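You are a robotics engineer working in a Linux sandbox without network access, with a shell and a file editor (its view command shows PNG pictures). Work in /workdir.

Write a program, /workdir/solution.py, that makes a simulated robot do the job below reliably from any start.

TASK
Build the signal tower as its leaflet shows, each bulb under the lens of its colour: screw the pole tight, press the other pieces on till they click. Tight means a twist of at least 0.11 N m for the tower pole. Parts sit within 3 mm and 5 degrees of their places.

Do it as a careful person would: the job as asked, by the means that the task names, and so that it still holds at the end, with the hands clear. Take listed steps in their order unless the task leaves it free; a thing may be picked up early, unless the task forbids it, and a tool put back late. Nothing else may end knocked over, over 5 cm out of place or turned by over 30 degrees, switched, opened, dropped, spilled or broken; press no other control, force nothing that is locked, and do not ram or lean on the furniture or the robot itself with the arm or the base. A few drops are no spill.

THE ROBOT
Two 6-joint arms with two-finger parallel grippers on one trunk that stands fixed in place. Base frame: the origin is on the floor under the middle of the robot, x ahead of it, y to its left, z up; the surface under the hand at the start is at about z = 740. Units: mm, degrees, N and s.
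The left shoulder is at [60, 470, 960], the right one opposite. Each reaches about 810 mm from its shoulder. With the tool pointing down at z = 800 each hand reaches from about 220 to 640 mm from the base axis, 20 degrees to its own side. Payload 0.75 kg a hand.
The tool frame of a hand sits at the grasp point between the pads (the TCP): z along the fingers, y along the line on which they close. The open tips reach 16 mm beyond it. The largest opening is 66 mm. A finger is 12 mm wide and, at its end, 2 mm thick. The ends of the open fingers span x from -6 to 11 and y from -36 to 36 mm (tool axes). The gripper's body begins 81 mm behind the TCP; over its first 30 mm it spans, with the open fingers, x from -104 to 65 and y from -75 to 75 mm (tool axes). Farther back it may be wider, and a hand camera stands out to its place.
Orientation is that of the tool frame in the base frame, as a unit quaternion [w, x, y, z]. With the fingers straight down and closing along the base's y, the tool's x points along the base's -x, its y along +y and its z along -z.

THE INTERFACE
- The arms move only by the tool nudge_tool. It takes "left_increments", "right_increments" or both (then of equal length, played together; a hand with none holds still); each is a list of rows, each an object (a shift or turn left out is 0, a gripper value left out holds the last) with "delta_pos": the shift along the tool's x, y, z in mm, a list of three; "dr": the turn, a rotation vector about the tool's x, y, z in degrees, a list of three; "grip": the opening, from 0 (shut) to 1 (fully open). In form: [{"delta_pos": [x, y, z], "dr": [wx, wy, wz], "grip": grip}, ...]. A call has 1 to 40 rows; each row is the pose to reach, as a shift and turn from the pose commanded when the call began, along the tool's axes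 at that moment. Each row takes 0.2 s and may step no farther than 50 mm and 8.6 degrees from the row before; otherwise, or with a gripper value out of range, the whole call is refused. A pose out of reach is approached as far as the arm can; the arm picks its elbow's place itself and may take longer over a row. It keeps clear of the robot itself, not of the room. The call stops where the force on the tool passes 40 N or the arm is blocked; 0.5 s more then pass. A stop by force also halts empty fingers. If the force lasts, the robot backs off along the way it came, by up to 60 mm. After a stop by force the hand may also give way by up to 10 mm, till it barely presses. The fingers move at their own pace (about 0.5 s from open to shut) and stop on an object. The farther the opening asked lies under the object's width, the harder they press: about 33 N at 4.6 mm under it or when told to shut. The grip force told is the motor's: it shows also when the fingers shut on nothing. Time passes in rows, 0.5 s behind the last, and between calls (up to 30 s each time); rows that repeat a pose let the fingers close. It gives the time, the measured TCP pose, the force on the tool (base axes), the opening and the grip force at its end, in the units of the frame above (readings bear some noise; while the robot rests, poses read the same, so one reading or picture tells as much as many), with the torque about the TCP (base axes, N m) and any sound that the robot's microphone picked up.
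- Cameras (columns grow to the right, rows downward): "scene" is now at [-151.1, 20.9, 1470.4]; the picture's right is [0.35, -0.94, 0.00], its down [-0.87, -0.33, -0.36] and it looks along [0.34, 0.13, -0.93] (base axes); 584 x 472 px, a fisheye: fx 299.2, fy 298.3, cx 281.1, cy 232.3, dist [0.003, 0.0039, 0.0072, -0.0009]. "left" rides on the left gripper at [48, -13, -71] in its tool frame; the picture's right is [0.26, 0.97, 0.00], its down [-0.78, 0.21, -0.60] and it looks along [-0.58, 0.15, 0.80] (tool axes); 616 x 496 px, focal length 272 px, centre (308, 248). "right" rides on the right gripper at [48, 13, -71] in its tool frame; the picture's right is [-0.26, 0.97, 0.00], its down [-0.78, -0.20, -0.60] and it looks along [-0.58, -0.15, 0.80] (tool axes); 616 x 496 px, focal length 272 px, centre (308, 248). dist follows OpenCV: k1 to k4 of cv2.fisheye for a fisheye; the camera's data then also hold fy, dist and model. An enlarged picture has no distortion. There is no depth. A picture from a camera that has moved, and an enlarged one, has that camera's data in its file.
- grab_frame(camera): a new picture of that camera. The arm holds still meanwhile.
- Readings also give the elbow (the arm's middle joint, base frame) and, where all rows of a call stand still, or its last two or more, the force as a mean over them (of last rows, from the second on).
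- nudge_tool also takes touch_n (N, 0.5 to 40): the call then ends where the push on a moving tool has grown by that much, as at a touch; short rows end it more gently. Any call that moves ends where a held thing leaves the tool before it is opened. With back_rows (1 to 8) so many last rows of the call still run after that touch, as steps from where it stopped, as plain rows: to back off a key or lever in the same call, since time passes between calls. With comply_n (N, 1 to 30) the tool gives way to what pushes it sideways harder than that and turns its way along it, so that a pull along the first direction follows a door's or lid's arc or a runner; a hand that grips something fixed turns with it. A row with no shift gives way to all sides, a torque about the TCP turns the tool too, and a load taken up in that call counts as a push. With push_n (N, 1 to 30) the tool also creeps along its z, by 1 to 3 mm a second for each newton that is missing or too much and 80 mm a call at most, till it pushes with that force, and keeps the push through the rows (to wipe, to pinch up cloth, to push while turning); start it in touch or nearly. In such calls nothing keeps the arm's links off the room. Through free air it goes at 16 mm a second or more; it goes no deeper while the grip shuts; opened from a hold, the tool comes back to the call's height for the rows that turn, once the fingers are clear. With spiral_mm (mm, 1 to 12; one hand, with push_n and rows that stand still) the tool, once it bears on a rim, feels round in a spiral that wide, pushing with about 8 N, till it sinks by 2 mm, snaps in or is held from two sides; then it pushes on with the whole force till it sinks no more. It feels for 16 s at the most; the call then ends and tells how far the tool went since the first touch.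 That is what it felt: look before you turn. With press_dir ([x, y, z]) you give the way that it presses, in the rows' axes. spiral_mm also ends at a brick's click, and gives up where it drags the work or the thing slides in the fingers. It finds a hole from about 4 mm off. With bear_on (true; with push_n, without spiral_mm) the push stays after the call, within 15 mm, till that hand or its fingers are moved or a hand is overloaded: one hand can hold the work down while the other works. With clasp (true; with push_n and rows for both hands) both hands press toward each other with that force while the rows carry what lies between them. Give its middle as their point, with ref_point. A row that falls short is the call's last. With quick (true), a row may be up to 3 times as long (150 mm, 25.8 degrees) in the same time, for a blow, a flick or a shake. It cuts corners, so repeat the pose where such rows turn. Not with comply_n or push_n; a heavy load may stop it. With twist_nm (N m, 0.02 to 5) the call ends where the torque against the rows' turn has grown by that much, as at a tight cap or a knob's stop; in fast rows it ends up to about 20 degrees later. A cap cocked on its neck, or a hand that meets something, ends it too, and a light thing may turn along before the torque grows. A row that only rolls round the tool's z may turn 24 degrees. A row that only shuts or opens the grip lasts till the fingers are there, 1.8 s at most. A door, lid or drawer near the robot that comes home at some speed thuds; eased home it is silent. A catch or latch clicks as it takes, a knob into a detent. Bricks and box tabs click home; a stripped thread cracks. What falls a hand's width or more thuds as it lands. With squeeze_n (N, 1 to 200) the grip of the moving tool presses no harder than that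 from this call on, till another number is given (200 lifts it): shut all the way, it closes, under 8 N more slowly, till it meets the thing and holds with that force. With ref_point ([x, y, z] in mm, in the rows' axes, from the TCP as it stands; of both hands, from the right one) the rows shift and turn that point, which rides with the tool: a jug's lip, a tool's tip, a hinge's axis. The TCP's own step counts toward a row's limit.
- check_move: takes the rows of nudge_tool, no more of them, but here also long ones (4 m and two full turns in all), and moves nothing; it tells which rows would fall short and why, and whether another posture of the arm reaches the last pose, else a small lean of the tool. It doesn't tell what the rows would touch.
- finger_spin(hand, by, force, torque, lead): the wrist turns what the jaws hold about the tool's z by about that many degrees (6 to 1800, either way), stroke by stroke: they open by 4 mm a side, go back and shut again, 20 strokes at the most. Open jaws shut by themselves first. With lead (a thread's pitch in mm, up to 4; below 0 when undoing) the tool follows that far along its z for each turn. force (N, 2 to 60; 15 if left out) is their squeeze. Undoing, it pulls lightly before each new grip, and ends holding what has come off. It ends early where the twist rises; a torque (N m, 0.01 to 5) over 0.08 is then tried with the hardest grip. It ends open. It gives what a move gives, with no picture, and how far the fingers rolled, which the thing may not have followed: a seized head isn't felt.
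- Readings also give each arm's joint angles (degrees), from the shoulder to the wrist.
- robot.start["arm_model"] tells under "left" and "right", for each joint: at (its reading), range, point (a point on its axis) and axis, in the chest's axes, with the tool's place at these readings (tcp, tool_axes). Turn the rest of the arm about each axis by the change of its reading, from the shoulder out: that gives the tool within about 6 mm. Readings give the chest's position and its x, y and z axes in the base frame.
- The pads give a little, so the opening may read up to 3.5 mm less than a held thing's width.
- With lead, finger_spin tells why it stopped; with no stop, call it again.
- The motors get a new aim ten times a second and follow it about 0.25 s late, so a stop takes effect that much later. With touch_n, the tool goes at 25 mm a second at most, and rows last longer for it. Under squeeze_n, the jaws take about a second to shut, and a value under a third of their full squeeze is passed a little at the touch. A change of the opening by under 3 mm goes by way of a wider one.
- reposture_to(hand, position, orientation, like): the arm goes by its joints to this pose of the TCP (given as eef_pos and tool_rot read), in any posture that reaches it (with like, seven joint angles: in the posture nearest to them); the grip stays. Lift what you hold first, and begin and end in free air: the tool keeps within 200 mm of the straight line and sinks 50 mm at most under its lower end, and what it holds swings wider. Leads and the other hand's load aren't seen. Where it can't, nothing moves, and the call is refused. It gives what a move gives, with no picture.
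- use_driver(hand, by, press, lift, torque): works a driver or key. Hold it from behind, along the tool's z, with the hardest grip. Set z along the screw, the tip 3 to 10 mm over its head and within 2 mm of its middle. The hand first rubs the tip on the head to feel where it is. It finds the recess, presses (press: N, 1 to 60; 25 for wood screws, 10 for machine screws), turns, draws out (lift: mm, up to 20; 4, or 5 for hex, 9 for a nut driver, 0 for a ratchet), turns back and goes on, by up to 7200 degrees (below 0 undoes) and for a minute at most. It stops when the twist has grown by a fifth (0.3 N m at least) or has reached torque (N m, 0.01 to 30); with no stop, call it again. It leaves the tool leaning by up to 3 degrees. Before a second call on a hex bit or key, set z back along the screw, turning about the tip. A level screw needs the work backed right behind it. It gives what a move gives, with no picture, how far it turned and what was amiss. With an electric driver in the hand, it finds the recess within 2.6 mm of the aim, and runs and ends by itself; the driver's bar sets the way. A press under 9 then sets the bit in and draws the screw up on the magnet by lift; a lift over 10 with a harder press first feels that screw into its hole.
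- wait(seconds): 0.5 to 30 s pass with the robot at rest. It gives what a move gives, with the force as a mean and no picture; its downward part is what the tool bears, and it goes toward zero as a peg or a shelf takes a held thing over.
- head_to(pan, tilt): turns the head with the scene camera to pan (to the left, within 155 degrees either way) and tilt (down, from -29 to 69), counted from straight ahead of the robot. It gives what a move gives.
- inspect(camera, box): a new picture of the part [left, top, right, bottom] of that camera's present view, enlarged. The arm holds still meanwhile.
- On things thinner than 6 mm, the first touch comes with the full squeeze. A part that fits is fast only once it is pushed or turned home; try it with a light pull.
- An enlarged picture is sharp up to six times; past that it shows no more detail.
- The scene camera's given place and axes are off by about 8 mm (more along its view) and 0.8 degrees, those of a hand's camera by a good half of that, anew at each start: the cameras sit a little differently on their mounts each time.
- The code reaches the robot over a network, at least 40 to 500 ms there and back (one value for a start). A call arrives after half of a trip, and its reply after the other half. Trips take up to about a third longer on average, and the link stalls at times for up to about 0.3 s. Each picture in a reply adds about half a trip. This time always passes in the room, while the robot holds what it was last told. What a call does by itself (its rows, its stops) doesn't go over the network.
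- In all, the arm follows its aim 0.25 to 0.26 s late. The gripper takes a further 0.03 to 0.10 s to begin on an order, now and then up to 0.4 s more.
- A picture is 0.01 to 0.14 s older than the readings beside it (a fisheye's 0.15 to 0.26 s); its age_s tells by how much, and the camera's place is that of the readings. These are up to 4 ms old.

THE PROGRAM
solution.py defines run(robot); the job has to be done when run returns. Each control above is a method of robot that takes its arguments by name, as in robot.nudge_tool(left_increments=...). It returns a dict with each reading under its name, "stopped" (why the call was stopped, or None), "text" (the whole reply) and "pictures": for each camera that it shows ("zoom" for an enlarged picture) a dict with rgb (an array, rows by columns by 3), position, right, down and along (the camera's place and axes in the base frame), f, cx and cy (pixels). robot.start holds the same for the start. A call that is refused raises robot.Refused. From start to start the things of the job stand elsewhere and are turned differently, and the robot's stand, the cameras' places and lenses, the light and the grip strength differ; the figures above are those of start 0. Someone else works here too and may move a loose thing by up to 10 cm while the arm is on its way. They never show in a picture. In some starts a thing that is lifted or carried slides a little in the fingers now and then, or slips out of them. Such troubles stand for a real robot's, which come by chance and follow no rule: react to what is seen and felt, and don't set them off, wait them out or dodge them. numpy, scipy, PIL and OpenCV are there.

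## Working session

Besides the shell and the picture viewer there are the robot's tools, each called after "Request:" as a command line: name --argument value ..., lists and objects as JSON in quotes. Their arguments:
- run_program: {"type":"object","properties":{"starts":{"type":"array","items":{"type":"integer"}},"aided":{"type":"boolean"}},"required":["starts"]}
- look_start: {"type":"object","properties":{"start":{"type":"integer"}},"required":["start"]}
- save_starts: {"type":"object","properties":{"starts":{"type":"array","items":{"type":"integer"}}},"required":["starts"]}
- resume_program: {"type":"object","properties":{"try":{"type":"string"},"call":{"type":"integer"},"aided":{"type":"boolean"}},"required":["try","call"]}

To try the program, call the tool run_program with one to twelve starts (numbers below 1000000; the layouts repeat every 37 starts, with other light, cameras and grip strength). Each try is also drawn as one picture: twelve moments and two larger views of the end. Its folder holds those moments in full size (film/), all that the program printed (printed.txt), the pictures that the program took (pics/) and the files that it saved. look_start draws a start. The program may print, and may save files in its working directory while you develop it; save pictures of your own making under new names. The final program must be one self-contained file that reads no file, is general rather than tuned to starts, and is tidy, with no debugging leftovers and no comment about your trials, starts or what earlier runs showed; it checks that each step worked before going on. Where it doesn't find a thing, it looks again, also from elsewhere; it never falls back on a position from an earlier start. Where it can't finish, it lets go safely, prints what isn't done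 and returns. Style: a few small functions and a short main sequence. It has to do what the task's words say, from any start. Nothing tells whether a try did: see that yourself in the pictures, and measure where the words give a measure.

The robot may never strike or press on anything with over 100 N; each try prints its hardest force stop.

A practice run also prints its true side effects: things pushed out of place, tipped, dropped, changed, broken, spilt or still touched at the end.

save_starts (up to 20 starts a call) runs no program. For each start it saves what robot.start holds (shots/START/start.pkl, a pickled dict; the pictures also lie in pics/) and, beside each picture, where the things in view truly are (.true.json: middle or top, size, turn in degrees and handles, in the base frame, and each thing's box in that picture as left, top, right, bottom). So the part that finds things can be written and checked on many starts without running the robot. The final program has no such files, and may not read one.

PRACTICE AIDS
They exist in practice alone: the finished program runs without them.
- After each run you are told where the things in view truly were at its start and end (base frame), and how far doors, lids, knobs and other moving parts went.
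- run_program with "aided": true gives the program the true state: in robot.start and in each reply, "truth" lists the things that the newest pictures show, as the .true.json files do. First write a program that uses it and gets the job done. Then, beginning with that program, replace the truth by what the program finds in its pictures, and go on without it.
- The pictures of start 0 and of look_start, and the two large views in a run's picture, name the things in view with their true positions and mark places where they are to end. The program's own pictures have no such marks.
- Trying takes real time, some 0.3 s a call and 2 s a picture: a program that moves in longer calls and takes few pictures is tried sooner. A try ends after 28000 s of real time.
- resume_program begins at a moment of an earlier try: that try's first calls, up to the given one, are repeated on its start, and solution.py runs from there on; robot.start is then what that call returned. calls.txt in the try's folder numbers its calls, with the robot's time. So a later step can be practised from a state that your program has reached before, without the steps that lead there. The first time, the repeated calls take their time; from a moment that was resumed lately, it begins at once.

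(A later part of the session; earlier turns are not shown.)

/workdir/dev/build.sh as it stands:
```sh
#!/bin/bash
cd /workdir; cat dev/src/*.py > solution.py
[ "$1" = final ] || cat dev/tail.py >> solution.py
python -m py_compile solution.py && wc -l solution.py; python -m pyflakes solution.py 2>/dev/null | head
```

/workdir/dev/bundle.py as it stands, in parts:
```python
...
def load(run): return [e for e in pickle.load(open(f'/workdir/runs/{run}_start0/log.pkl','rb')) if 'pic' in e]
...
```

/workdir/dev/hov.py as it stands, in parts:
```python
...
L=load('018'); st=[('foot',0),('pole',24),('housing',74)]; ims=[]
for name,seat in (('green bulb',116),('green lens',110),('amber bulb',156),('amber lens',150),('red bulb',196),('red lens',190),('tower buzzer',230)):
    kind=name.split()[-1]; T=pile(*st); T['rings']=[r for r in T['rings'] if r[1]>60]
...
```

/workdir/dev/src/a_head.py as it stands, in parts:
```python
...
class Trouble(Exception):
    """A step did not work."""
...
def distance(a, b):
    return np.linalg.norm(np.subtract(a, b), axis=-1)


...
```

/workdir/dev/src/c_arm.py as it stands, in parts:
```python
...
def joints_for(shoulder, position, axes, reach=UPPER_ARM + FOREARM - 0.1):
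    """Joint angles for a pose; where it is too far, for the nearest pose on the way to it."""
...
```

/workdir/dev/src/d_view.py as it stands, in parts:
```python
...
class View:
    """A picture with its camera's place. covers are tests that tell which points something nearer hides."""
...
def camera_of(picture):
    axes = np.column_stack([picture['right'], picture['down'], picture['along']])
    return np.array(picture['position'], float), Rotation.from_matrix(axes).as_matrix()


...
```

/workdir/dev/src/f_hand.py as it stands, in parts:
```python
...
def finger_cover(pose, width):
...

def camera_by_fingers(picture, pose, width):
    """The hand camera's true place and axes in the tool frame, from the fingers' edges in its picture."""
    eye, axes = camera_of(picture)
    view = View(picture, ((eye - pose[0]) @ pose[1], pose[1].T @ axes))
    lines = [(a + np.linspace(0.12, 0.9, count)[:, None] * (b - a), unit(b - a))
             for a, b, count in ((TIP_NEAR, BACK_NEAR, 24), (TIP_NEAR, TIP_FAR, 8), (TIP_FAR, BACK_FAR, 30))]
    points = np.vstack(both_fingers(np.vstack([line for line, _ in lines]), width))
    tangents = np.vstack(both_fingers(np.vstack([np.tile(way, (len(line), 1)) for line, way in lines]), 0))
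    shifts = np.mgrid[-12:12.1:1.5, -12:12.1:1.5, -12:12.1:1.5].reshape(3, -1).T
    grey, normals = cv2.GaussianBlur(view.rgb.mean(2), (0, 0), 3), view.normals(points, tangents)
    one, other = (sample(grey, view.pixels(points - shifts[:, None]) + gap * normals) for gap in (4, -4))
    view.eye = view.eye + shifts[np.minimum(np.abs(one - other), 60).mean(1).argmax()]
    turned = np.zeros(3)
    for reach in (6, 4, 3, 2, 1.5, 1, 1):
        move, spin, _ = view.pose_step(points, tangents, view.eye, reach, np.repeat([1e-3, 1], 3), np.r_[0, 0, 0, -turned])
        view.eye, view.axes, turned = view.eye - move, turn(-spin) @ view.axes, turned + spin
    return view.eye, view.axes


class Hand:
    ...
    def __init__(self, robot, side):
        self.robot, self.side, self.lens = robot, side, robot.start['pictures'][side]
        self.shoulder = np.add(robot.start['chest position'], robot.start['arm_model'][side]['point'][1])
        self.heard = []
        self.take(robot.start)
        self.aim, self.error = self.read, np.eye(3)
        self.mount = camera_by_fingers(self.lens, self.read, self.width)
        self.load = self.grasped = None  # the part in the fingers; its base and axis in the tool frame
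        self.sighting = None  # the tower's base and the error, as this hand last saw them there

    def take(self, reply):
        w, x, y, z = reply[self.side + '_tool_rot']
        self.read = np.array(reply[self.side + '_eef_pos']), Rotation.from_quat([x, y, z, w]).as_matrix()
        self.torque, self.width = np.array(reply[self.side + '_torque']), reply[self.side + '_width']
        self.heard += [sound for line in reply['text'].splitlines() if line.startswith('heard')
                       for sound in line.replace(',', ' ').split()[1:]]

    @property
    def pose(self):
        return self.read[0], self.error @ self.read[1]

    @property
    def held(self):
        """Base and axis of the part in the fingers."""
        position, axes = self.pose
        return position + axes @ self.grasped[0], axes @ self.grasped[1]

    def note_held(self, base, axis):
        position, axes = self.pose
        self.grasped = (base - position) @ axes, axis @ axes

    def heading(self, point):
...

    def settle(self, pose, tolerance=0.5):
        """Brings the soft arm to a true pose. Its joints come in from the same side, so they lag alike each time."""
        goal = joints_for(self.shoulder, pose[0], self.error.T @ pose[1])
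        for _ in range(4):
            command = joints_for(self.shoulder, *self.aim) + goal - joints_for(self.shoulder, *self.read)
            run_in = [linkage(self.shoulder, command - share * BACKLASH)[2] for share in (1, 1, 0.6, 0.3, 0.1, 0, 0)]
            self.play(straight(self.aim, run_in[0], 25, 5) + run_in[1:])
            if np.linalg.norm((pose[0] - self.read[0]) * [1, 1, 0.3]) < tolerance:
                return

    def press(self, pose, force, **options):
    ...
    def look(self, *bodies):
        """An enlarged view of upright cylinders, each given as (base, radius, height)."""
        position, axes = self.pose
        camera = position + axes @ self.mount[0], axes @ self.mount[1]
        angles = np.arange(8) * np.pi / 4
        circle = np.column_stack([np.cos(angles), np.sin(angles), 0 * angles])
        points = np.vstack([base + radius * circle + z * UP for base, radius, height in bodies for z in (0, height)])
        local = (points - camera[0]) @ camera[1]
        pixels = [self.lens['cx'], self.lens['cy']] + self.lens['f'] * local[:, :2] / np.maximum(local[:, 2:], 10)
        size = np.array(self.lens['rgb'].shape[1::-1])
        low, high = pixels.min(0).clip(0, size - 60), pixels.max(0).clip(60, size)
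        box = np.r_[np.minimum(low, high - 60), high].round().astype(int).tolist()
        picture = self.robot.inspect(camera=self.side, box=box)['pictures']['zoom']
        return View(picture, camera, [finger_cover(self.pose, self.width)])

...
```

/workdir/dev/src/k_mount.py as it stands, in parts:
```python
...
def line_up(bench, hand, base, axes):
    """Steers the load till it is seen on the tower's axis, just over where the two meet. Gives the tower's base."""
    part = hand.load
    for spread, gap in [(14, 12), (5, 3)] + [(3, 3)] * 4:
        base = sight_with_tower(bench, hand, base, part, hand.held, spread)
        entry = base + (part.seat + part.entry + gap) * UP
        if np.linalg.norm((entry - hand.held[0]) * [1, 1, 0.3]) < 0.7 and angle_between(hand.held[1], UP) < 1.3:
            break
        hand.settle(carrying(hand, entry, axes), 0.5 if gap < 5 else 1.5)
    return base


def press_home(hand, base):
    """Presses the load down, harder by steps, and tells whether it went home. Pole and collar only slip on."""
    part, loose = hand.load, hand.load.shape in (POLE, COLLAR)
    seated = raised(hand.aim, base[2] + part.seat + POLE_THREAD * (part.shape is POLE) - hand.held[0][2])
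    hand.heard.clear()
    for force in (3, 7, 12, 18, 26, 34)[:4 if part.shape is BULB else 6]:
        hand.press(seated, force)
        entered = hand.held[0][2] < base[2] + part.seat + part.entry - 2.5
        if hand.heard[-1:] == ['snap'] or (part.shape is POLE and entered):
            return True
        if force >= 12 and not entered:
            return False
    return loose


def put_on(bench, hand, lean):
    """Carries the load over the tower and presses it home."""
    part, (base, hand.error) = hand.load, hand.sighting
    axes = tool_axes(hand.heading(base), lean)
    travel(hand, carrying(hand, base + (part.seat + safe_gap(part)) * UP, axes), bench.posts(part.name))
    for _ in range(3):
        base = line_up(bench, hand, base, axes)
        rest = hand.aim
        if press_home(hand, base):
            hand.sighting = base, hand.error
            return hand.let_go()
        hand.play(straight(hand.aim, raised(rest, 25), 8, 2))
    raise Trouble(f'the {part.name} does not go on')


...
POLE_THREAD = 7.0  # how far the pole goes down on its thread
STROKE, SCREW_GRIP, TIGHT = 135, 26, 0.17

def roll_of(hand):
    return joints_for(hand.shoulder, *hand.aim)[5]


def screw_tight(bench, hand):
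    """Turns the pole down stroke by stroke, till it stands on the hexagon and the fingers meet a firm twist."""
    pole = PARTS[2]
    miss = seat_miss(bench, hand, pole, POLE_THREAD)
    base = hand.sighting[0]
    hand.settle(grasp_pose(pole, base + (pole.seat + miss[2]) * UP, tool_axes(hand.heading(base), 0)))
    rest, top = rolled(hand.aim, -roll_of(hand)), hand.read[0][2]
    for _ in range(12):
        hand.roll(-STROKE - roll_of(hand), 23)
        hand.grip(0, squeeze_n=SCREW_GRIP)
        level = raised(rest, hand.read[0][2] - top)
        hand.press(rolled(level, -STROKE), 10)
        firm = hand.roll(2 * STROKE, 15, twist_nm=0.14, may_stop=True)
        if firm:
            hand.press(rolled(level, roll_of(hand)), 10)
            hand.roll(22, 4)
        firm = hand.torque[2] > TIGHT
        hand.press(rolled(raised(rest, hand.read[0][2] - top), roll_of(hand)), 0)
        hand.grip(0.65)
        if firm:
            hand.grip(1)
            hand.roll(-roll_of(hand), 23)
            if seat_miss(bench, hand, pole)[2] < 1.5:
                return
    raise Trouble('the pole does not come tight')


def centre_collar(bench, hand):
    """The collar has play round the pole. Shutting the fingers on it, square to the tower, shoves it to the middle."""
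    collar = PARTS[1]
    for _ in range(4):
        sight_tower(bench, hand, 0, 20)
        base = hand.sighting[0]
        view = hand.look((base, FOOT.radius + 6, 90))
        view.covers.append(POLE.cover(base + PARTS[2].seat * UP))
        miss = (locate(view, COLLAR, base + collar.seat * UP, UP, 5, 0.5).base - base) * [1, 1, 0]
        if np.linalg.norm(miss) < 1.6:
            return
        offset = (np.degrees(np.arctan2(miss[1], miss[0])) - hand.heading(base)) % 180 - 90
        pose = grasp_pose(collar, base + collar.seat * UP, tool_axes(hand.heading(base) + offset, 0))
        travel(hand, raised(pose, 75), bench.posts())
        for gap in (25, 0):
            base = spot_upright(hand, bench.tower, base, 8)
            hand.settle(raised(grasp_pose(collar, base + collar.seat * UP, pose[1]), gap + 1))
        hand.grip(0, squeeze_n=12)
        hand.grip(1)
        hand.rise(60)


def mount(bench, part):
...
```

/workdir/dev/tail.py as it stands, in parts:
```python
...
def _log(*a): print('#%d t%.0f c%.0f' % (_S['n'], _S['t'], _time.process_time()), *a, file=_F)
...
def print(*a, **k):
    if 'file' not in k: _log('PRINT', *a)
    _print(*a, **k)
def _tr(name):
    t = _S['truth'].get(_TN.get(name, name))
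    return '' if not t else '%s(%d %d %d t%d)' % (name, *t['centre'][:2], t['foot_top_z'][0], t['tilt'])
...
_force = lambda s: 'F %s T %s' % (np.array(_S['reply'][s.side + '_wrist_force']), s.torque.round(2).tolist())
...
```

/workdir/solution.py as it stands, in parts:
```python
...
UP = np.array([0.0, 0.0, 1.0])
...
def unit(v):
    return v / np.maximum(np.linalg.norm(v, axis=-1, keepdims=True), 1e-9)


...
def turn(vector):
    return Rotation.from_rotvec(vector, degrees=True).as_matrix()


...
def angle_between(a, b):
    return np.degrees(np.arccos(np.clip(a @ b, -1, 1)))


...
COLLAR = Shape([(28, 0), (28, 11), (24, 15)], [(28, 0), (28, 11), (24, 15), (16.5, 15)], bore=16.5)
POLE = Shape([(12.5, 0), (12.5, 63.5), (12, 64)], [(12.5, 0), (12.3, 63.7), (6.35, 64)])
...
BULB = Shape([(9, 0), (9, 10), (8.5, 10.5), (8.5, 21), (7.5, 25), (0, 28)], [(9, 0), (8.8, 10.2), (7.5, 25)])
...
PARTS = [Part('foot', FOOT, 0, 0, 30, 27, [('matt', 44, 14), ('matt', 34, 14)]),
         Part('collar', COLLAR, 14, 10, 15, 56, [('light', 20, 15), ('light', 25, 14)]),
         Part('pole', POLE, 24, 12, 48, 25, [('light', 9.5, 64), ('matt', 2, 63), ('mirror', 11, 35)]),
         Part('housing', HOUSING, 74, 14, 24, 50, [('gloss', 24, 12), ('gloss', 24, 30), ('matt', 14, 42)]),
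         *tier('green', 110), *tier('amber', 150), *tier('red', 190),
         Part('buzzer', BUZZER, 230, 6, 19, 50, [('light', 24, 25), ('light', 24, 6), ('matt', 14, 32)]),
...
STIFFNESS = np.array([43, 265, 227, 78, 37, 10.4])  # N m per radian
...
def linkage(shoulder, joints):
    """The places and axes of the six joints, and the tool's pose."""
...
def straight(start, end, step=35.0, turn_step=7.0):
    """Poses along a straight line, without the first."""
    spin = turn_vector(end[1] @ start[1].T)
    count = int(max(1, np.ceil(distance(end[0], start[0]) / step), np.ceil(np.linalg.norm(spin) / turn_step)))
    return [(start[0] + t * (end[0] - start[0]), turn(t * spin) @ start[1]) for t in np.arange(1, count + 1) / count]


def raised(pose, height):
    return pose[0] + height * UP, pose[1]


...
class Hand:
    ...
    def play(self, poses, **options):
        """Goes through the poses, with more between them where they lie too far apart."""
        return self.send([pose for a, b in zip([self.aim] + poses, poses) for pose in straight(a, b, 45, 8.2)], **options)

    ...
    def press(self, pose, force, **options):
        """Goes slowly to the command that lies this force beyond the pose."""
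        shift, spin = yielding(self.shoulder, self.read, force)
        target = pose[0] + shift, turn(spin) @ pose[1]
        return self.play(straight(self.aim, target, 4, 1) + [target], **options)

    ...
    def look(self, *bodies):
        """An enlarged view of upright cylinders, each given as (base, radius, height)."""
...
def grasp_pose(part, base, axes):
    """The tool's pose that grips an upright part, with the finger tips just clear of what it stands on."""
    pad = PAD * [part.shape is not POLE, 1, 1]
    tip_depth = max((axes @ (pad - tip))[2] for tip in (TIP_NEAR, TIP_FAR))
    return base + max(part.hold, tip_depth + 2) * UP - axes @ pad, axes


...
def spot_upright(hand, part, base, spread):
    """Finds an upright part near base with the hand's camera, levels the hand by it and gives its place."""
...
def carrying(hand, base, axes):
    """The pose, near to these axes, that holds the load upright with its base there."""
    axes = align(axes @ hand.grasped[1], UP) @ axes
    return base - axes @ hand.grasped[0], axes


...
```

```bash
cd /workdir; python - <<'E'
import re
def sub(path, old, new, count=1):
    s=open(path).read(); assert s.count(old)>=1, (path, old[:50]); open(path,'w').write(s.replace(old,new,count))
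f='dev/src/f_hand.py'
sub(f,'''def camera_by_fingers(picture, pose, width):
    """The hand camera's true place and axes in the tool frame, from the fingers' edges in its picture."""
    eye, axes = camera_of(picture)
    view = View(picture, ((eye - pose[0]) @ pose[1], pose[1].T @ axes))
''','''def camera_by_fingers(picture, told, width):
    """The hand camera's true place and axes in the tool frame, from the fingers' edges in its picture."""
    view = View(picture, told)
''')
sub(f,'''        self.mount = camera_by_fingers(self.lens, self.read, self.width)
''','''        eye, axes = camera_of(self.lens)
        self.told_mount = (eye - self.read[0]) @ self.read[1], self.read[1].T @ axes
        self.mount = camera_by_fingers(self.lens, self.told_mount, self.width)
''')
sub(f,'''    @property
    def held(self):''','''    @property
    def camera(self):
        position, axes = self.pose
        return position + axes @ self.mount[0], axes @ self.mount[1]

    @property
    def held(self):''')
sub(f,'''        position, axes = self.pose
        camera = position + axes @ self.mount[0], axes @ self.mount[1]
        angles''','''        angles''')
sub(f,"local = (points - camera[0]) @ camera[1]","local = (points - self.camera[0]) @ self.camera[1]")
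sub(f,'''        return View(picture, camera, [finger_cover(self.pose, self.width)])''','''        eye, axes = camera_of(picture)  # the arm creeps, and the picture tells where it has got to
        axes = axes @ self.told_mount[1].T
        self.read = eye - axes @ self.told_mount[0], axes
        return View(picture, self.camera, [finger_cover(self.pose, self.width)])''')
sub(f,'''    def settle(self, pose, tolerance=0.5):''','''    def settle(self, pose, tolerance=0.8):''')
sub(f,'''        for _ in range(4):
            command = joints_for(self.shoulder, *self.aim) + goal - joints_for(self.shoulder, *self.read)
''','''        for _ in range(3):
            gain = np.interp(distance(pose[0], self.read[0]), (1, 5), (0.6, 1))
            command = joints_for(self.shoulder, *self.aim) + gain * (goal - joints_for(self.shoulder, *self.read))
''')
sub(f,'''            if np.linalg.norm((pose[0] - self.read[0]) * [1, 1, 0.3]) < tolerance:
                return
''','''            if self.read[0][2] - pose[0][2] > 8:
                raise Trouble(f'the {self.side} hand meets something on its way down')
            if np.linalg.norm((pose[0] - self.read[0]) * [1, 1, 0.3]) < tolerance:
                return
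''')
E
grep -h "settle" runs/021_start*/log.txt | python -c "
import sys,re,numpy as np
M=[];L=[]
for l in sys.stdin:
    m=re.search(r'miss \[(.*?)\] lag \[(.*?)\]',l)
    M.append([float(x) for x in m.group(1).split()]);L.append([float(x) for x in m.group(2).split()])
M=np.array(M);L=np.array(L);print(len(M),M.min(0),M.max(0),L.min(0),L.max(0))"; sed -n 165,208p runs/021_start0/log.txt | cut -c1-170;  grep -n -A45 CENTRE_COLLAR runs/021_start2/log.txt | cut -c1-170 | head -60
```

```text
79 [ -3.7  -1.6 -11.5] [2.6 3.9 4.4] [-11.6  -3.2 -56.3] [ 1.  22.4 -1.8]
#139 t277 c25 SEAT_MISS  right pole -> [0.9 0.2 0.4] pole(393 -18 764 t0) foot(393 -18 740 t0)
#140 t277 c25    DRIFT [-0.4  0.7  0.3] [ 0.   0.2 -0.7]
#140 t277 c25    fit pole sc 0.73 moved [0.6 0.2 0.3] tilt 0.2 base [393.4 -24.6 768.8] pole(393 -18 764 t0)
#140 t277 c26    fit tower sc 0.84 moved [-0.2 -0.  -0.1] tilt 0.0 base [392.5 -24.8 744.4] foot(393 -18 740 t0)
#140 t277 c26    level_by r E [-2.  -4.   0.1]
#140 t277 c26 SEAT_MISS  right pole -> [0.9 0.2 0.4] pole(393 -18 764 t0) foot(393 -18 740 t0)
#141 t280 c26 CENTRE_COLLAR  right
#141 t280 c26 SIGHT_TOWER  right 0 20
#143 t282 c26    fit tower sc 0.67 moved [ 0.4 -6.6  2.5] tilt 1.2 base [391.2 -23.6 742.5] foot(393 -18 740 t0)
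#143 t282 c26    level_by r E [-2.  -5.2  0.1]
#144 t282 c27    fit collar sc 0.71 moved [-1.8 -0.1  1.8] tilt 0.2 base [392.  -23.6 758.9] collar(392 -17 754 t0)
#146 t286 c27    DRIFT [-0.7  0.1 -0.7] [ 0.1  0.1 -0.1]
#146 t286 c27    fit tower sc 0.76 moved [ 0.7 -2.   2.2] tilt 0.8 base [395.1 -25.7 745.2] foot(393 -18 740 t0)
#146 t286 c27    level_by r E [-1.9 -4.5  0.1]
#150 t296 c27    settle r n4 miss [-0.  -0.7  0.5] lag [-3.3 -1.5 -9.6]
#151 t296 c28    DRIFT [-0.5  0.4 -0. ] [-0.1  0.1 -0. ]
#151 t296 c28    fit tower sc 0.77 moved [ 0.3  0.2 -0.4] tilt 0.2 base [393.9 -25.4 744.8] foot(393 -18 740 t0)
#151 t296 c28    level_by r E [-1.7 -4.4  0.1]
#155 t305 c28    settle r n4 miss [0.7 0.3 0.4] lag [-3.7 -1.1 -9.4]
#156 t307 c28    grip r 0 w 54.9 gf 9.6 read [392.4 -23.1 778. ]
#157 t309 c28    grip r 1 w 65.8 gf 0.0 read [392.2 -23.  777.8]
#158 t310 c28 SIGHT_TOWER  right 0 20
#160 t313 c28    DRIFT [-0.2  0.4 -0.4] [ 0.   0.2 -0.2]
#160 t313 c29    fit tower sc 0.67 moved [0.2 0.2 2.8] tilt 0.2 base [394.2 -23.3 742.8] foot(393 -18 740 t0)
#160 t313 c29    level_by r E [-2.1 -5.   0.1]
#161 t313 c29    DRIFT [-0.2  0.2 -0.9] [ 0.   0.2 -0.3]
#161 t313 c29    fit collar sc 0.74 moved [-2.4  0.2  3.4] tilt 0.2 base [391.3 -23.3 760.1] collar(391 -17 754 t0)
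#163 t316 c29    DRIFT [-0.6  0.3 -0.7] [ 0.   0.2 -0. ]
#163 t316 c30    fit tower sc 0.76 moved [ 0.8 -2.2  2.6] tilt 0.6 base [394.9 -25.8 745.3] foot(393 -18 740 t0)
#163 t316 c30    level_by r E [-1.9 -4.4  0.1]
#166 t324 c30    settle r n3 miss [-0.1  0.4  0.7] lag [-4.2 -1.9 -9.5]
#167 t324 c30    DRIFT [-0.5  0.2 -0.1] [0.1 0.1 0. ]
#167 t324 c30    fit tower sc 0.76 moved [ 0.1  0.4 -0.5] tilt 0.3 base [393.7 -25.4 744.8] foot(393 -18 740 t0)
#167 t324 c30    level_by r E [-1.6 -4.4  0.1]
#169 t329 c30    settle r n2 miss [ 0.  -0.4 -0.9] lag [ -3.6  -2.4 -10.5]
#170 t331 c30    grip r 0 w 53.6 gf 9.7 read [392.8 -23.5 777.2]
#171 t333 c30    grip r 1 w 65.9 gf 0.0 read [392.7 -23.5 777. ]
#172 t334 c30 SIGHT_TOWER  right 0 20
#174 t337 c31    DRIFT [-0.6  0.2 -0.6] [-0.   0.1 -0.1]
#174 t337 c31    fit tower sc 0.65 moved [-0.2  0.1  2.6] tilt 0.1 base [393.3 -23.3 742.6] foot(393 -18 740 t0)
#174 t337 c31    level_by r E [-2.1 -5.1  0.1]
#175 t337 c31    DRIFT [-0.8 -0.  -1. ] [-0.1  0.1 -0.1]
#175 t337 c32    fit collar sc 0.74 moved [-1.4  0.5  3.3] tilt 0.3 base [392.2 -22.8 760. ] collar(392 -17 754 t0)
#175 t337 c32 MOUNT  housing
176:#150 t293 c28 CENTRE_COLLAR  left
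177-#150 t293 c28 SIGHT_TOWER  left 0 20
178-#152 t295 c29    fit tower sc 0.65 moved [-2.1  1.4 -1.3] tilt 0.4 base [413.8  39.  738.7] foot(413 36 740 t0)
179-#152 t295 c29    level_by l E [-1.6 -0.1  0. ]
180-#153 t295 c29    DRIFT [-0.5  0.  -0.2] [-0.  -0.1  0.1]
181-#153 t295 c29    fit collar sc 0.65 moved [-1.4  2.9  1.3] tilt 0.1 base [412.8  41.1 754.2] collar(412 39 754 t0)
182-#155 t300 c29    DRIFT [ 0.2 -0.3 -0.6] [0.1 0.  0. ]
183-#155 t300 c30    fit tower sc 0.71 moved [-1.3 -1.   1.4] tilt 0.6 base [412.8  36.8 740.3] foot(413 36 740 t0)
184-#155 t300 c30    level_by l E [-1.  -0.1  0. ]
185-#157 t305 c30    settle l n2 miss [ 0.2 -0.3 -0.8] lag [ -1.1   3.1 -10.8]
186-#158 t305 c30    fit tower sc 0.66 moved [-0.2 -0.5 -0.8] tilt 0.3 base [412.5  37.4 739.5] foot(413 36 740 t0)
187-#158 t305 c30    level_by l E [-0.9 -0.5  0. ]
188-#162 t313 c30    settle l n4 miss [ -1.9   3.9 -11.5] lag [-11.6  22.4 -56.3]
189-#163 t314 c30    !! stopped in row 1 (left hand): the force on the tool passed its limit at 45 N (the readings are from after the stop); the commanded pose is now the
190-#163 t314 c30 PRINT Trouble: the left arm was stopped: stopped in row 1 (left hand): the force on the tool passed its limit at 45 N (the readings are from after the s
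191-#163 t314 c30 RECOVER 
192-#165 t317 c30    grip l 1.0 w 65.4 gf 0.0 read [416.5  34.9 785.6]
193-#170 t324 c35 found {'foot': array([415.,  28.]), 'cover': array([331.,  -6.]), 'red lens': array([548., 132.]), 'amber lens': array([ 539., -137.]), 'red bulb': arra
194-#170 t324 c35 MOUNT  pole
195-#170 t324 c35 SIGHT_TOWER  left 0 30
196-#172 t334 c35    DRIFT [-0.7 -0.2 -1.5] [-0.  -0.2 -0. ]
197-#172 t334 c36    fit tower sc 0.65 moved [ 0.9  1.2 -0.6] tilt 0.1 base [414.2  38.2 739.4] foot(413 36 740 t0)
198-#172 t334 c36    level_by l E [-1.5 -0.1  0. ]
199-#172 t334 c36 PICK  left pole R
200-#174 t338 c36    DRIFT [-0.2 -0.5 -0.5] [ 0.1 -0.1  0.1]
201-#174 t338 c37    fit pole sc 0.04 moved [43.4 20.2  2.1] tilt 0.0 base [549.4 298.4 742.1] pole(413 36 764 t0)
202-#174 t338 c37 PRINT Trouble: the pole is not where it was
203-#174 t338 c37 RECOVER 
204-#179 t345 c42 found {'foot': array([415.,  28.]), 'cover': array([331.,  -6.]), 'red lens': array([548., 132.]), 'amber lens': array([ 539., -137.]), 'red bulb': arra
205-#179 t345 c42 MOUNT  pole
206-#179 t345 c42 SIGHT_TOWER  left 0 30
207-#181 t355 c42    DRIFT [-0.2 -0.3 -0.6] [-0.1 -0.2  0. ]
208-#181 t355 c43    fit tower sc 0.66 moved [ 0.6  1.5 -1.2] tilt 0.1 base [413.9  38.6 738.8] foot(413 36 740 t0)
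209-#181 t355 c43    level_by l E [-1.6 -0.1  0. ]
210-#181 t355 c43 PICK  left pole R
211-#183 t360 c43    DRIFT [ 0.  -0.5 -0.8] [ 0.1 -0.1  0. ]
212-#183 t360 c44    fit pole sc 0.06 moved [38.  16.8 11.2] tilt 0.3 base [544.  294.9 751.2] pole(413 36 764 t0)
213-#183 t360 c44 PRINT Trouble: the pole is not where it was
214-#183 t360 c44 RECOVER 
215-#188 t366 c48 found {'foot': array([415.,  29.]), 'cover': array([331.,  -6.]), 'red lens': array([548., 132.]), 'amber lens': array([ 539., -137.]), 'red bulb': arra
216-#188 t366 c48 MOUNT  pole
217-#188 t366 c48 SIGHT_TOWER  left 0 30
218-#190 t375 c48    DRIFT [-0.4 -0.  -0.9] [ 0.1 -0.2  0. ]
219-#190 t375 c49    fit tower sc 0.65 moved [ 0.7  1.1 -0.8] tilt 0.2 base [414.   38.  739.2] foot(413 36 740 t0)
220-#190 t375 c49    level_by l E [-1.4 -0.1  0. ]
221-#190 t375 c49 PICK  left pole R
```

```bash
cd /workdir; for s in 0 2; do grep -A62 "SCREW_TIGHT" runs/021_start$s/log.txt | grep "roll\|!!\|SEAT\|grip" | cut -c1-150; echo; done
```

```text
#86 t150 c24 SEAT_MISS  right pole 7.0 -> [0.7 0.3 7.3] pole(391 -14 771 t0) foot(391 -14 740 t0)
#91 t162 c24    roll r -132 -> -135 lag -0.9 read [389.1 -22.  823.6] F [2.4 3.9 2.4] T [-0.2, 0.22, 0.01]
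#92 t164 c24    grip r 0 w 23.6 gf 25.8 read [387.3 -20.2 823.4]
#94 t174 c24    roll r 270 -> 135 lag 0.1 read [395.9 -31.5 820.4] F [ -3.7 -10.2  10.8] T [0.09, -0.04, 0.01]
#96 t177 c24    grip r 0.65 w 42.5 gf 0.2 read [389.2 -23.8 820.3]
#97 t180 c24    roll r -270 -> -135 lag -1.0 read [389.2 -23.4 819.9] F [-6.8 -8.7  0.6] T [0.09, -0.07, -0.05]
#98 t182 c24    grip r 0 w 23.3 gf 25.4 read [391.4 -26.6 819.8]
#100 t191 c24    roll r 270 -> 135 lag 0.4 read [396.1 -32.9 816.2] F [ -6.8 -16.4  11.3] T [0.12, -0.23, 0.07]
#102 t194 c24    grip r 0.65 w 42.6 gf 0.2 read [388.5 -23.8 816.9]
#103 t197 c24    roll r -270 -> -135 lag -0.5 read [389.1 -23.2 815.4] F [-3.8 -5.6  2.5] T [-0.11, 0.07, 0.02]
#104 t199 c24    grip r 0 w 23.8 gf 25.1 read [391.9 -26.2 814.8]
#106 t208 c24    roll r 270 -> 135 lag 0.4 read [396.2 -32.7 811.9] F [ 4.2 -3.5 16.2] T [-0.28, 0.0, 0.13]
#108 t211 c24    grip r 0.65 w 42.6 gf 0.0 read [390.4 -22.9 811.1]
#109 t214 c24    roll r -270 -> -135 lag -0.7 read [389.8 -23.5 810.7] F [-6.5 -8.2  0.5] T [0.16, -0.06, -0.07]
#110 t216 c24    grip r 0 w 23.5 gf 26.1 read [390.5 -25.1 810.4]
#112 t225 c24    roll r 270 -> 135 lag 0.1 read [395.  -30.2 808.4] F [ -3.5 -11.5  13.2] T [0.24, -0.13, 0.05]
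#114 t228 c24    grip r 0.65 w 42.5 gf 0.0 read [388.3 -24.5 808.8]
#115 t231 c24    roll r -270 -> -135 lag -0.8 read [388.9 -22.9 807.1] F [-5.5 -7.6  0.9] T [0.15, -0.06, -0.03]
#116 t233 c24    grip r 0 w 23.5 gf 24.3 read [390.4 -24.8 807.3]
#118 t239 c24    roll r 270 -> 135 lag 0.5 read [394.4 -31.1 804.6] F [ 7.5  1.4 16. ] T [-0.24, 0.19, 0.1]
#120 t242 c24    grip r 0.65 w 42.9 gf 0.0 read [389.3 -22.8 804.6]
#121 t245 c24    roll r -270 -> -135 lag -0.6 read [389.1 -21.9 804.9] F [2.5 4.5 2.2] T [-0.28, 0.16, 0.06]
#122 t247 c24    grip r 0 w 23.5 gf 25.0 read [390.5 -24.5 803.1]
#124 t253 c24    !! stopped in row 11 (right hand): the torque grew by the amount asked; the commanded pose is now the measured one ['stopped in row 1
#124 t253 c24    roll r 270 -> 12 lag 0.0 read [396.6 -25.4 801.8] F [ 8.8 10.5  4. ] T [-0.28, 0.2, -0.16]
#126 t257 c24    roll r 22 -> 34 lag 1.9 read [394.7 -27.  800.8] F [7.2 4.4 8.3] T [0.18, -0.25, 0.17]
#128 t260 c24    grip r 0.65 w 42.7 gf 0.0 read [389.1 -22.9 800.7]
#129 t262 c24    roll r -168 -> -135 lag 0.2 read [388.7 -22.4 801.4] F [0.6 0.4 2.4] T [-0.27, 0.15, 0.03]
#130 t264 c24    grip r 0 w 23.6 gf 24.2 read [391.  -24.1 801.2]
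#132 t267 c24    !! stopped in row 2 (right hand): the torque grew by the amount asked; the commanded pose is now the measured one ['stopped in row 2 
#132 t267 c24    roll r 270 -> -133 lag 0.0 read [390.1 -23.9 800.6] F [10.3 12.5  4.6] T [-0.26, 0.04, -0.15]
#134 t271 c24    roll r 22 -> -111 lag 2.2 read [388.6 -22.2 800.2] F [-1.9 -0.5  6.5] T [-0.05, -0.06, 0.4]
#136 t274 c24    grip r 0.65 w 42.6 gf 0.0 read [388.9 -22.2 800.3]
#137 t275 c24    grip r 1 w 65.7 gf 0.1 read [388.6 -22.2 800.4]
#138 t277 c24    roll r 111 -> 0 lag 1.5 read [388.2 -22.1 800. ] F [0.5 1.2 0.3] T [-0.22, 0.1, 0.0]
#139 t277 c25 SEAT_MISS  right pole -> [0.9 0.2 0.4] pole(393 -18 764 t0) foot(393 -18 740 t0)

#104 t186 c26 SEAT_MISS  left pole 7.0 -> [ 0.7 -0.3  7.4] pole(415 36 771 t0) foot(415 36 740 t0)
#108 t196 c26    roll l -135 -> -135 lag -0.6 read [415.3  39.4 819.5] F [ 3.8 -4.3  1.6] T [0.23, 0.14, 0.0]
#109 t198 c26    grip l 0 w 23.5 gf 25.6 read [415.8  39.5 819.4]
#111 t205 c26    roll l 270 -> 135 lag 0.9 read [412.8  37.1 817.2] F [-6.7  7.1  9.3] T [-0.46, -0.19, 0.05]
#113 t208 c26    grip l 0.65 w 42.8 gf 0.1 read [412.9  36.7 817.1]
#114 t212 c26    roll l -270 -> -135 lag -0.8 read [415.   38.7 814. ] F [ 3.1 -3.1  1.5] T [0.31, 0.22, -0.02]
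#115 t213 c26    grip l 0 w 24.0 gf 25.5 read [415.2  39.2 814.7]
#117 t220 c26    roll l 270 -> 135 lag 0.5 read [412.9  37.2 812.1] F [ 0.9 -3.5 13.2] T [-0.28, -0.18, 0.05]
#119 t224 c26    grip l 0.65 w 42.6 gf 0.1 read [413.   37.3 812.3]
#120 t227 c26    roll l -270 -> -135 lag -0.6 read [414.8  38.9 810. ] F [-9.6 12.8  1.1] T [-0.28, -0.14, -0.03]
#121 t229 c26    grip l 0 w 23.6 gf 26.1 read [415.   38.8 810. ]
#123 t236 c26    roll l 270 -> 135 lag 0.6 read [413.3  37.2 807. ] F [ 3.4 -5.8 13.2] T [-0.22, -0.26, 0.04]
#125 t240 c26    grip l 0.65 w 42.6 gf 0.0 read [413.3  37.3 807.2]
#126 t243 c26    roll l -270 -> -135 lag -0.8 read [414.7  38.9 804.9] F [-3.1  3.9  1.3] T [0.11, 0.03, 0.0]
#127 t244 c26    grip l 0 w 23.5 gf 25.6 read [414.7  38.7 804.8]
#129 t250 c26    roll l 270 -> 135 lag 0.7 read [412.9  37.3 802. ] F [ 2.5 -5.1 13. ] T [-0.19, -0.26, 0.0]
#131 t254 c26    grip l 0.65 w 42.5 gf 0.1 read [413.   37.4 802.1]
#132 t258 c26    roll l -270 -> -135 lag -0.5 read [415.3  38.8 800.2] F [-3.7  4.9  1.1] T [-0.11, -0.05, -0.03]
#133 t259 c26    grip l 0 w 23.6 gf 25.2 read [414.4  38.9 800.5]
#135 t265 c26    roll l 270 -> 135 lag 0.6 read [413.   37.5 798.1] F [ 1.7 -4.3 14.4] T [-0.2, -0.24, 0.05]
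#137 t269 c26    grip l 0.65 w 42.7 gf 0.0 read [413.   37.7 798.2]
#138 t272 c26    roll l -270 -> -135 lag -0.9 read [414.6  39.3 794.7] F [-1.1  0.2  1.4] T [0.04, 0.0, 0.01]
#139 t274 c26    grip l 0 w 23.8 gf 24.8 read [414.5  39.4 794.7]
#141 t279 c26    !! stopped in row 10 (left hand): the torque grew by the amount asked; the commanded pose is now the measured one ['stopped in row 10
#141 t279 c26    roll l 270 -> -12 lag 0.0 read [415.   36.8 793.9] F [ 7.2 -8.1  3.2] T [0.25, 0.18, -0.17]
#143 t283 c26    roll l 22 -> 10 lag 2.3 read [414.2  37.7 793.7] F [  7.8 -11.8  12.8] T [0.08, -0.04, 0.26]
#145 t287 c26    grip l 0.65 w 43.0 gf 0.2 read [413.6  38.2 793.1]
#146 t289 c26    grip l 1 w 65.9 gf 0.0 read [413.6  38.  792.9]
#147 t290 c26    roll l -10 -> -0 lag 0.3 read [414.   38.8 793.1] F [-2.5  1.8  1.4] T [-0.01, 0.1, 0.02]
#148 t290 c27 SEAT_MISS  left pole -> [ 0.7 -0.6  0.5] pole(413 36 764 t0) foot(413 36 740 t0)
#149 t290 c28 SEAT_MISS  left pole -> [ 0.7 -0.6  0.5] pole(413 36 764 t0) foot(413 36 740 t0)
```

```bash
cd /workdir; python - <<'E'
def sub(path, old, new, count=1):
    s=open(path).read(); assert s.count(old)>=1, (path, old[:50]); open(path,'w').write(s.replace(old,new,count))
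k='dev/src/k_mount.py'
sub(k,"< 0.7 and angle_between(hand.held[1], UP) < 1.3:","< 0.9 and angle_between(hand.held[1], UP) < 1.3:")
sub(k,"hand.settle(carrying(hand, entry, axes), 0.5 if gap < 5 else 1.5)","hand.settle(carrying(hand, entry, axes), 0.8 if gap < 5 else 2)")
sub(k,'''    for force in (3, 7, 12, 18, 26, 34)[:4 if part.shape is BULB else 6]:
        hand.press(seated, force)
        entered = hand.held[0][2] < base[2] + part.seat + part.entry - 2.5
        if hand.heard[-1:] == ['snap'] or (part.shape is POLE and entered):
            return True
        if force >= 12 and not entered:
            return False
    return loose
''','''    for force in (0, 3, 7, 12, 18, 24)[:5 if part.shape is BULB else 6]:
        hand.press(seated, force)
        entered = hand.held[0][2] < base[2] + part.seat + part.entry - 2.5
        if 'snap' in hand.heard or (loose and entered and force):
            return True
        if force >= 12 and not entered:
            break
    return False
''')
sub(k,"STROKE, SCREW_GRIP, TIGHT = 135, 26, 0.17","STROKE, SCREW_GRIP = 135, 26\nTIGHT = 0.25  # N m at the wrist: the 0.11 asked for, the joint's friction and some to spare")
sub(k,'''def screw_tight(bench, hand):''','''def wrist_twist(hand):
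    """The torque that the soft roll joint gives, from how far it trails its command."""
    return STIFFNESS[5] * np.radians(roll_of(hand) - joints_for(hand.shoulder, *hand.read)[5])


def screw_tight(bench, hand):''')
sub(k,"        firm = hand.torque[2] > TIGHT\n","            firm = wrist_twist(hand) > TIGHT\n")
sub(k,"if np.linalg.norm(miss) < 1.6:","if np.linalg.norm(miss) < 1.9:")
sub(k,'''        for gap in (25, 0):
            base = spot_upright(hand, bench.tower, base, 8)
            hand.settle(raised(grasp_pose(collar, base + collar.seat * UP, pose[1]), gap + 1))
''','''        for shift in (miss + 25 * UP, miss + UP, UP):
            base = spot_upright(hand, bench.tower, base, 8)
            hand.settle(grasp_pose(collar, base + collar.seat * UP + shift, pose[1]))
''')
E
cat > dev/x2.py <<'E'

# ---- snap experiments
_LAY = __LAY__
def _stack(hand, base, tag):
    v = hand.look((base, 60, 260))
    cv2.imwrite('x%04d.jpg' % _S['n'], (255 * (v.rgb[..., ::-1] / 255.) ** 0.65).astype(np.uint8))
    _log('X', tag, *[_tr(p.name) for p in PARTS[:PARTS.index(hand.load) + 1]])
def _push(hand, pose, F, tag):
    places, axes, (tip, _) = linkage(hand.shoulder, joints_for(hand.shoulder, *hand.read))
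    levers = np.cross(axes, tip - places); bends = levers @ F / 1000 / STIFFNESS
    target = pose[0] + bends @ levers, turn(np.degrees(bends @ axes)) @ pose[1]
    hand.heard.clear()
    hand.play(straight(hand.aim, target, 4, 1) + [target] * 2, may_stop=True)
    _log('X', tag, F, 'read', hand.read[0], 'lag', hand.aim[0] - hand.read[0], _force(hand), hand.heard)
    return list(hand.heard)
def _again(hand, base, seated):
    for f in (-2, 0, 2, 4, 7, 10, 14):
        h = _push(hand, seated, -f * UP, 'again')
        if 'snap' in h: break
    _stack(hand, base, 'after again')
def _pull(hand, base, seated, forces):
    z = hand.read[0][2]
    for f in forces:
        h = _push(hand, seated, f * UP, 'pull')
        if h or hand.read[0][2] > z + 4: break
    _stack(hand, base, 'after pull')
_press_home = press_home
def press_home(hand, base):
    part = hand.load
    seated = raised(hand.aim, base[2] + part.seat - hand.held[0][2])
    ok = _press_home(hand, base)
    if not ok or part.shape in (POLE, COLLAR): return ok
    mode = _S['mode']
    if 'pop' in hand.heard:
        _stack(hand, base, 'natural pop')
        _push(hand, seated, 0 * UP, 'ease'); _stack(hand, base, 'eased')
        _again(hand, base, seated)
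        _pull(hand, base, seated, (0, 3, 5, 7, 9))
        _again(hand, base, seated)
    elif mode == 0 and part.name not in ('amber bulb', 'red bulb'):
        _pull(hand, base, seated, (0, 3, 6, 8, 10, 12, 14, 17, 20, 24, 28, 32))
        _again(hand, base, seated)
    elif mode == 1 and part.shape is not BULB:
        way = unit((base - hand.shoulder) * [1, 1, 0]); p0 = hand.read[0]
        for f in (2, 4, 6, 8, 10, 13, 16):
            h = _push(hand, seated, f * way - 6 * UP, 'side')
            _stack(hand, base, 'side')
            if h or distance(p0, hand.read[0]) > 9: break
        _push(hand, seated, -2 * way - 4 * UP, 'back')
        _again(hand, base, seated)
        _pull(hand, base, seated, (0, 3, 5, 7, 9))
        _again(hand, base, seated)
    return ok
_run2 = run
def run(robot):
    k = min(_LAY, key=lambda n: distance(_LAY[n], robot.start['left_eef_pos'] + robot.start['right_eef_pos']))
    _S['mode'] = {0: 2, 2: 2, 3: 0, 4: 0, 5: 1, 6: 1}.get(k, 2)
    _log('layout', k, 'mode', _S['mode'])
    _run2(robot)
E
python - <<'E'
import pickle
L={}
for n in range(37):
    s=pickle.load(open(f'/workdir/shots/{n}/start.pkl','rb')); L[n]=list(s['left_eef_pos'])+list(s['right_eef_pos'])
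print(L[0],L[3], type(s['left_eef_pos']))
t=open('/workdir/dev/x2.py').read().replace('__LAY__',repr({k:[float(x) for x in v] for k,v in L.items()})).replace("robot.start['left_eef_pos'] + robot.start['right_eef_pos']","list(robot.start['left_eef_pos']) + list(robot.start['right_eef_pos'])")
open('/workdir/dev/x2.py','w').write(t)
E
dev/build.sh; cat dev/x2.py >> solution.py; python -m py_compile solution.py
```

```text
[387.1, 157.7, 953.2, 309.2, -172.0, 1084.4] [337.8, 104.9, 989.3, 352.5, -225.5, 1063.0] <class 'list'>
1387 solution.py
```

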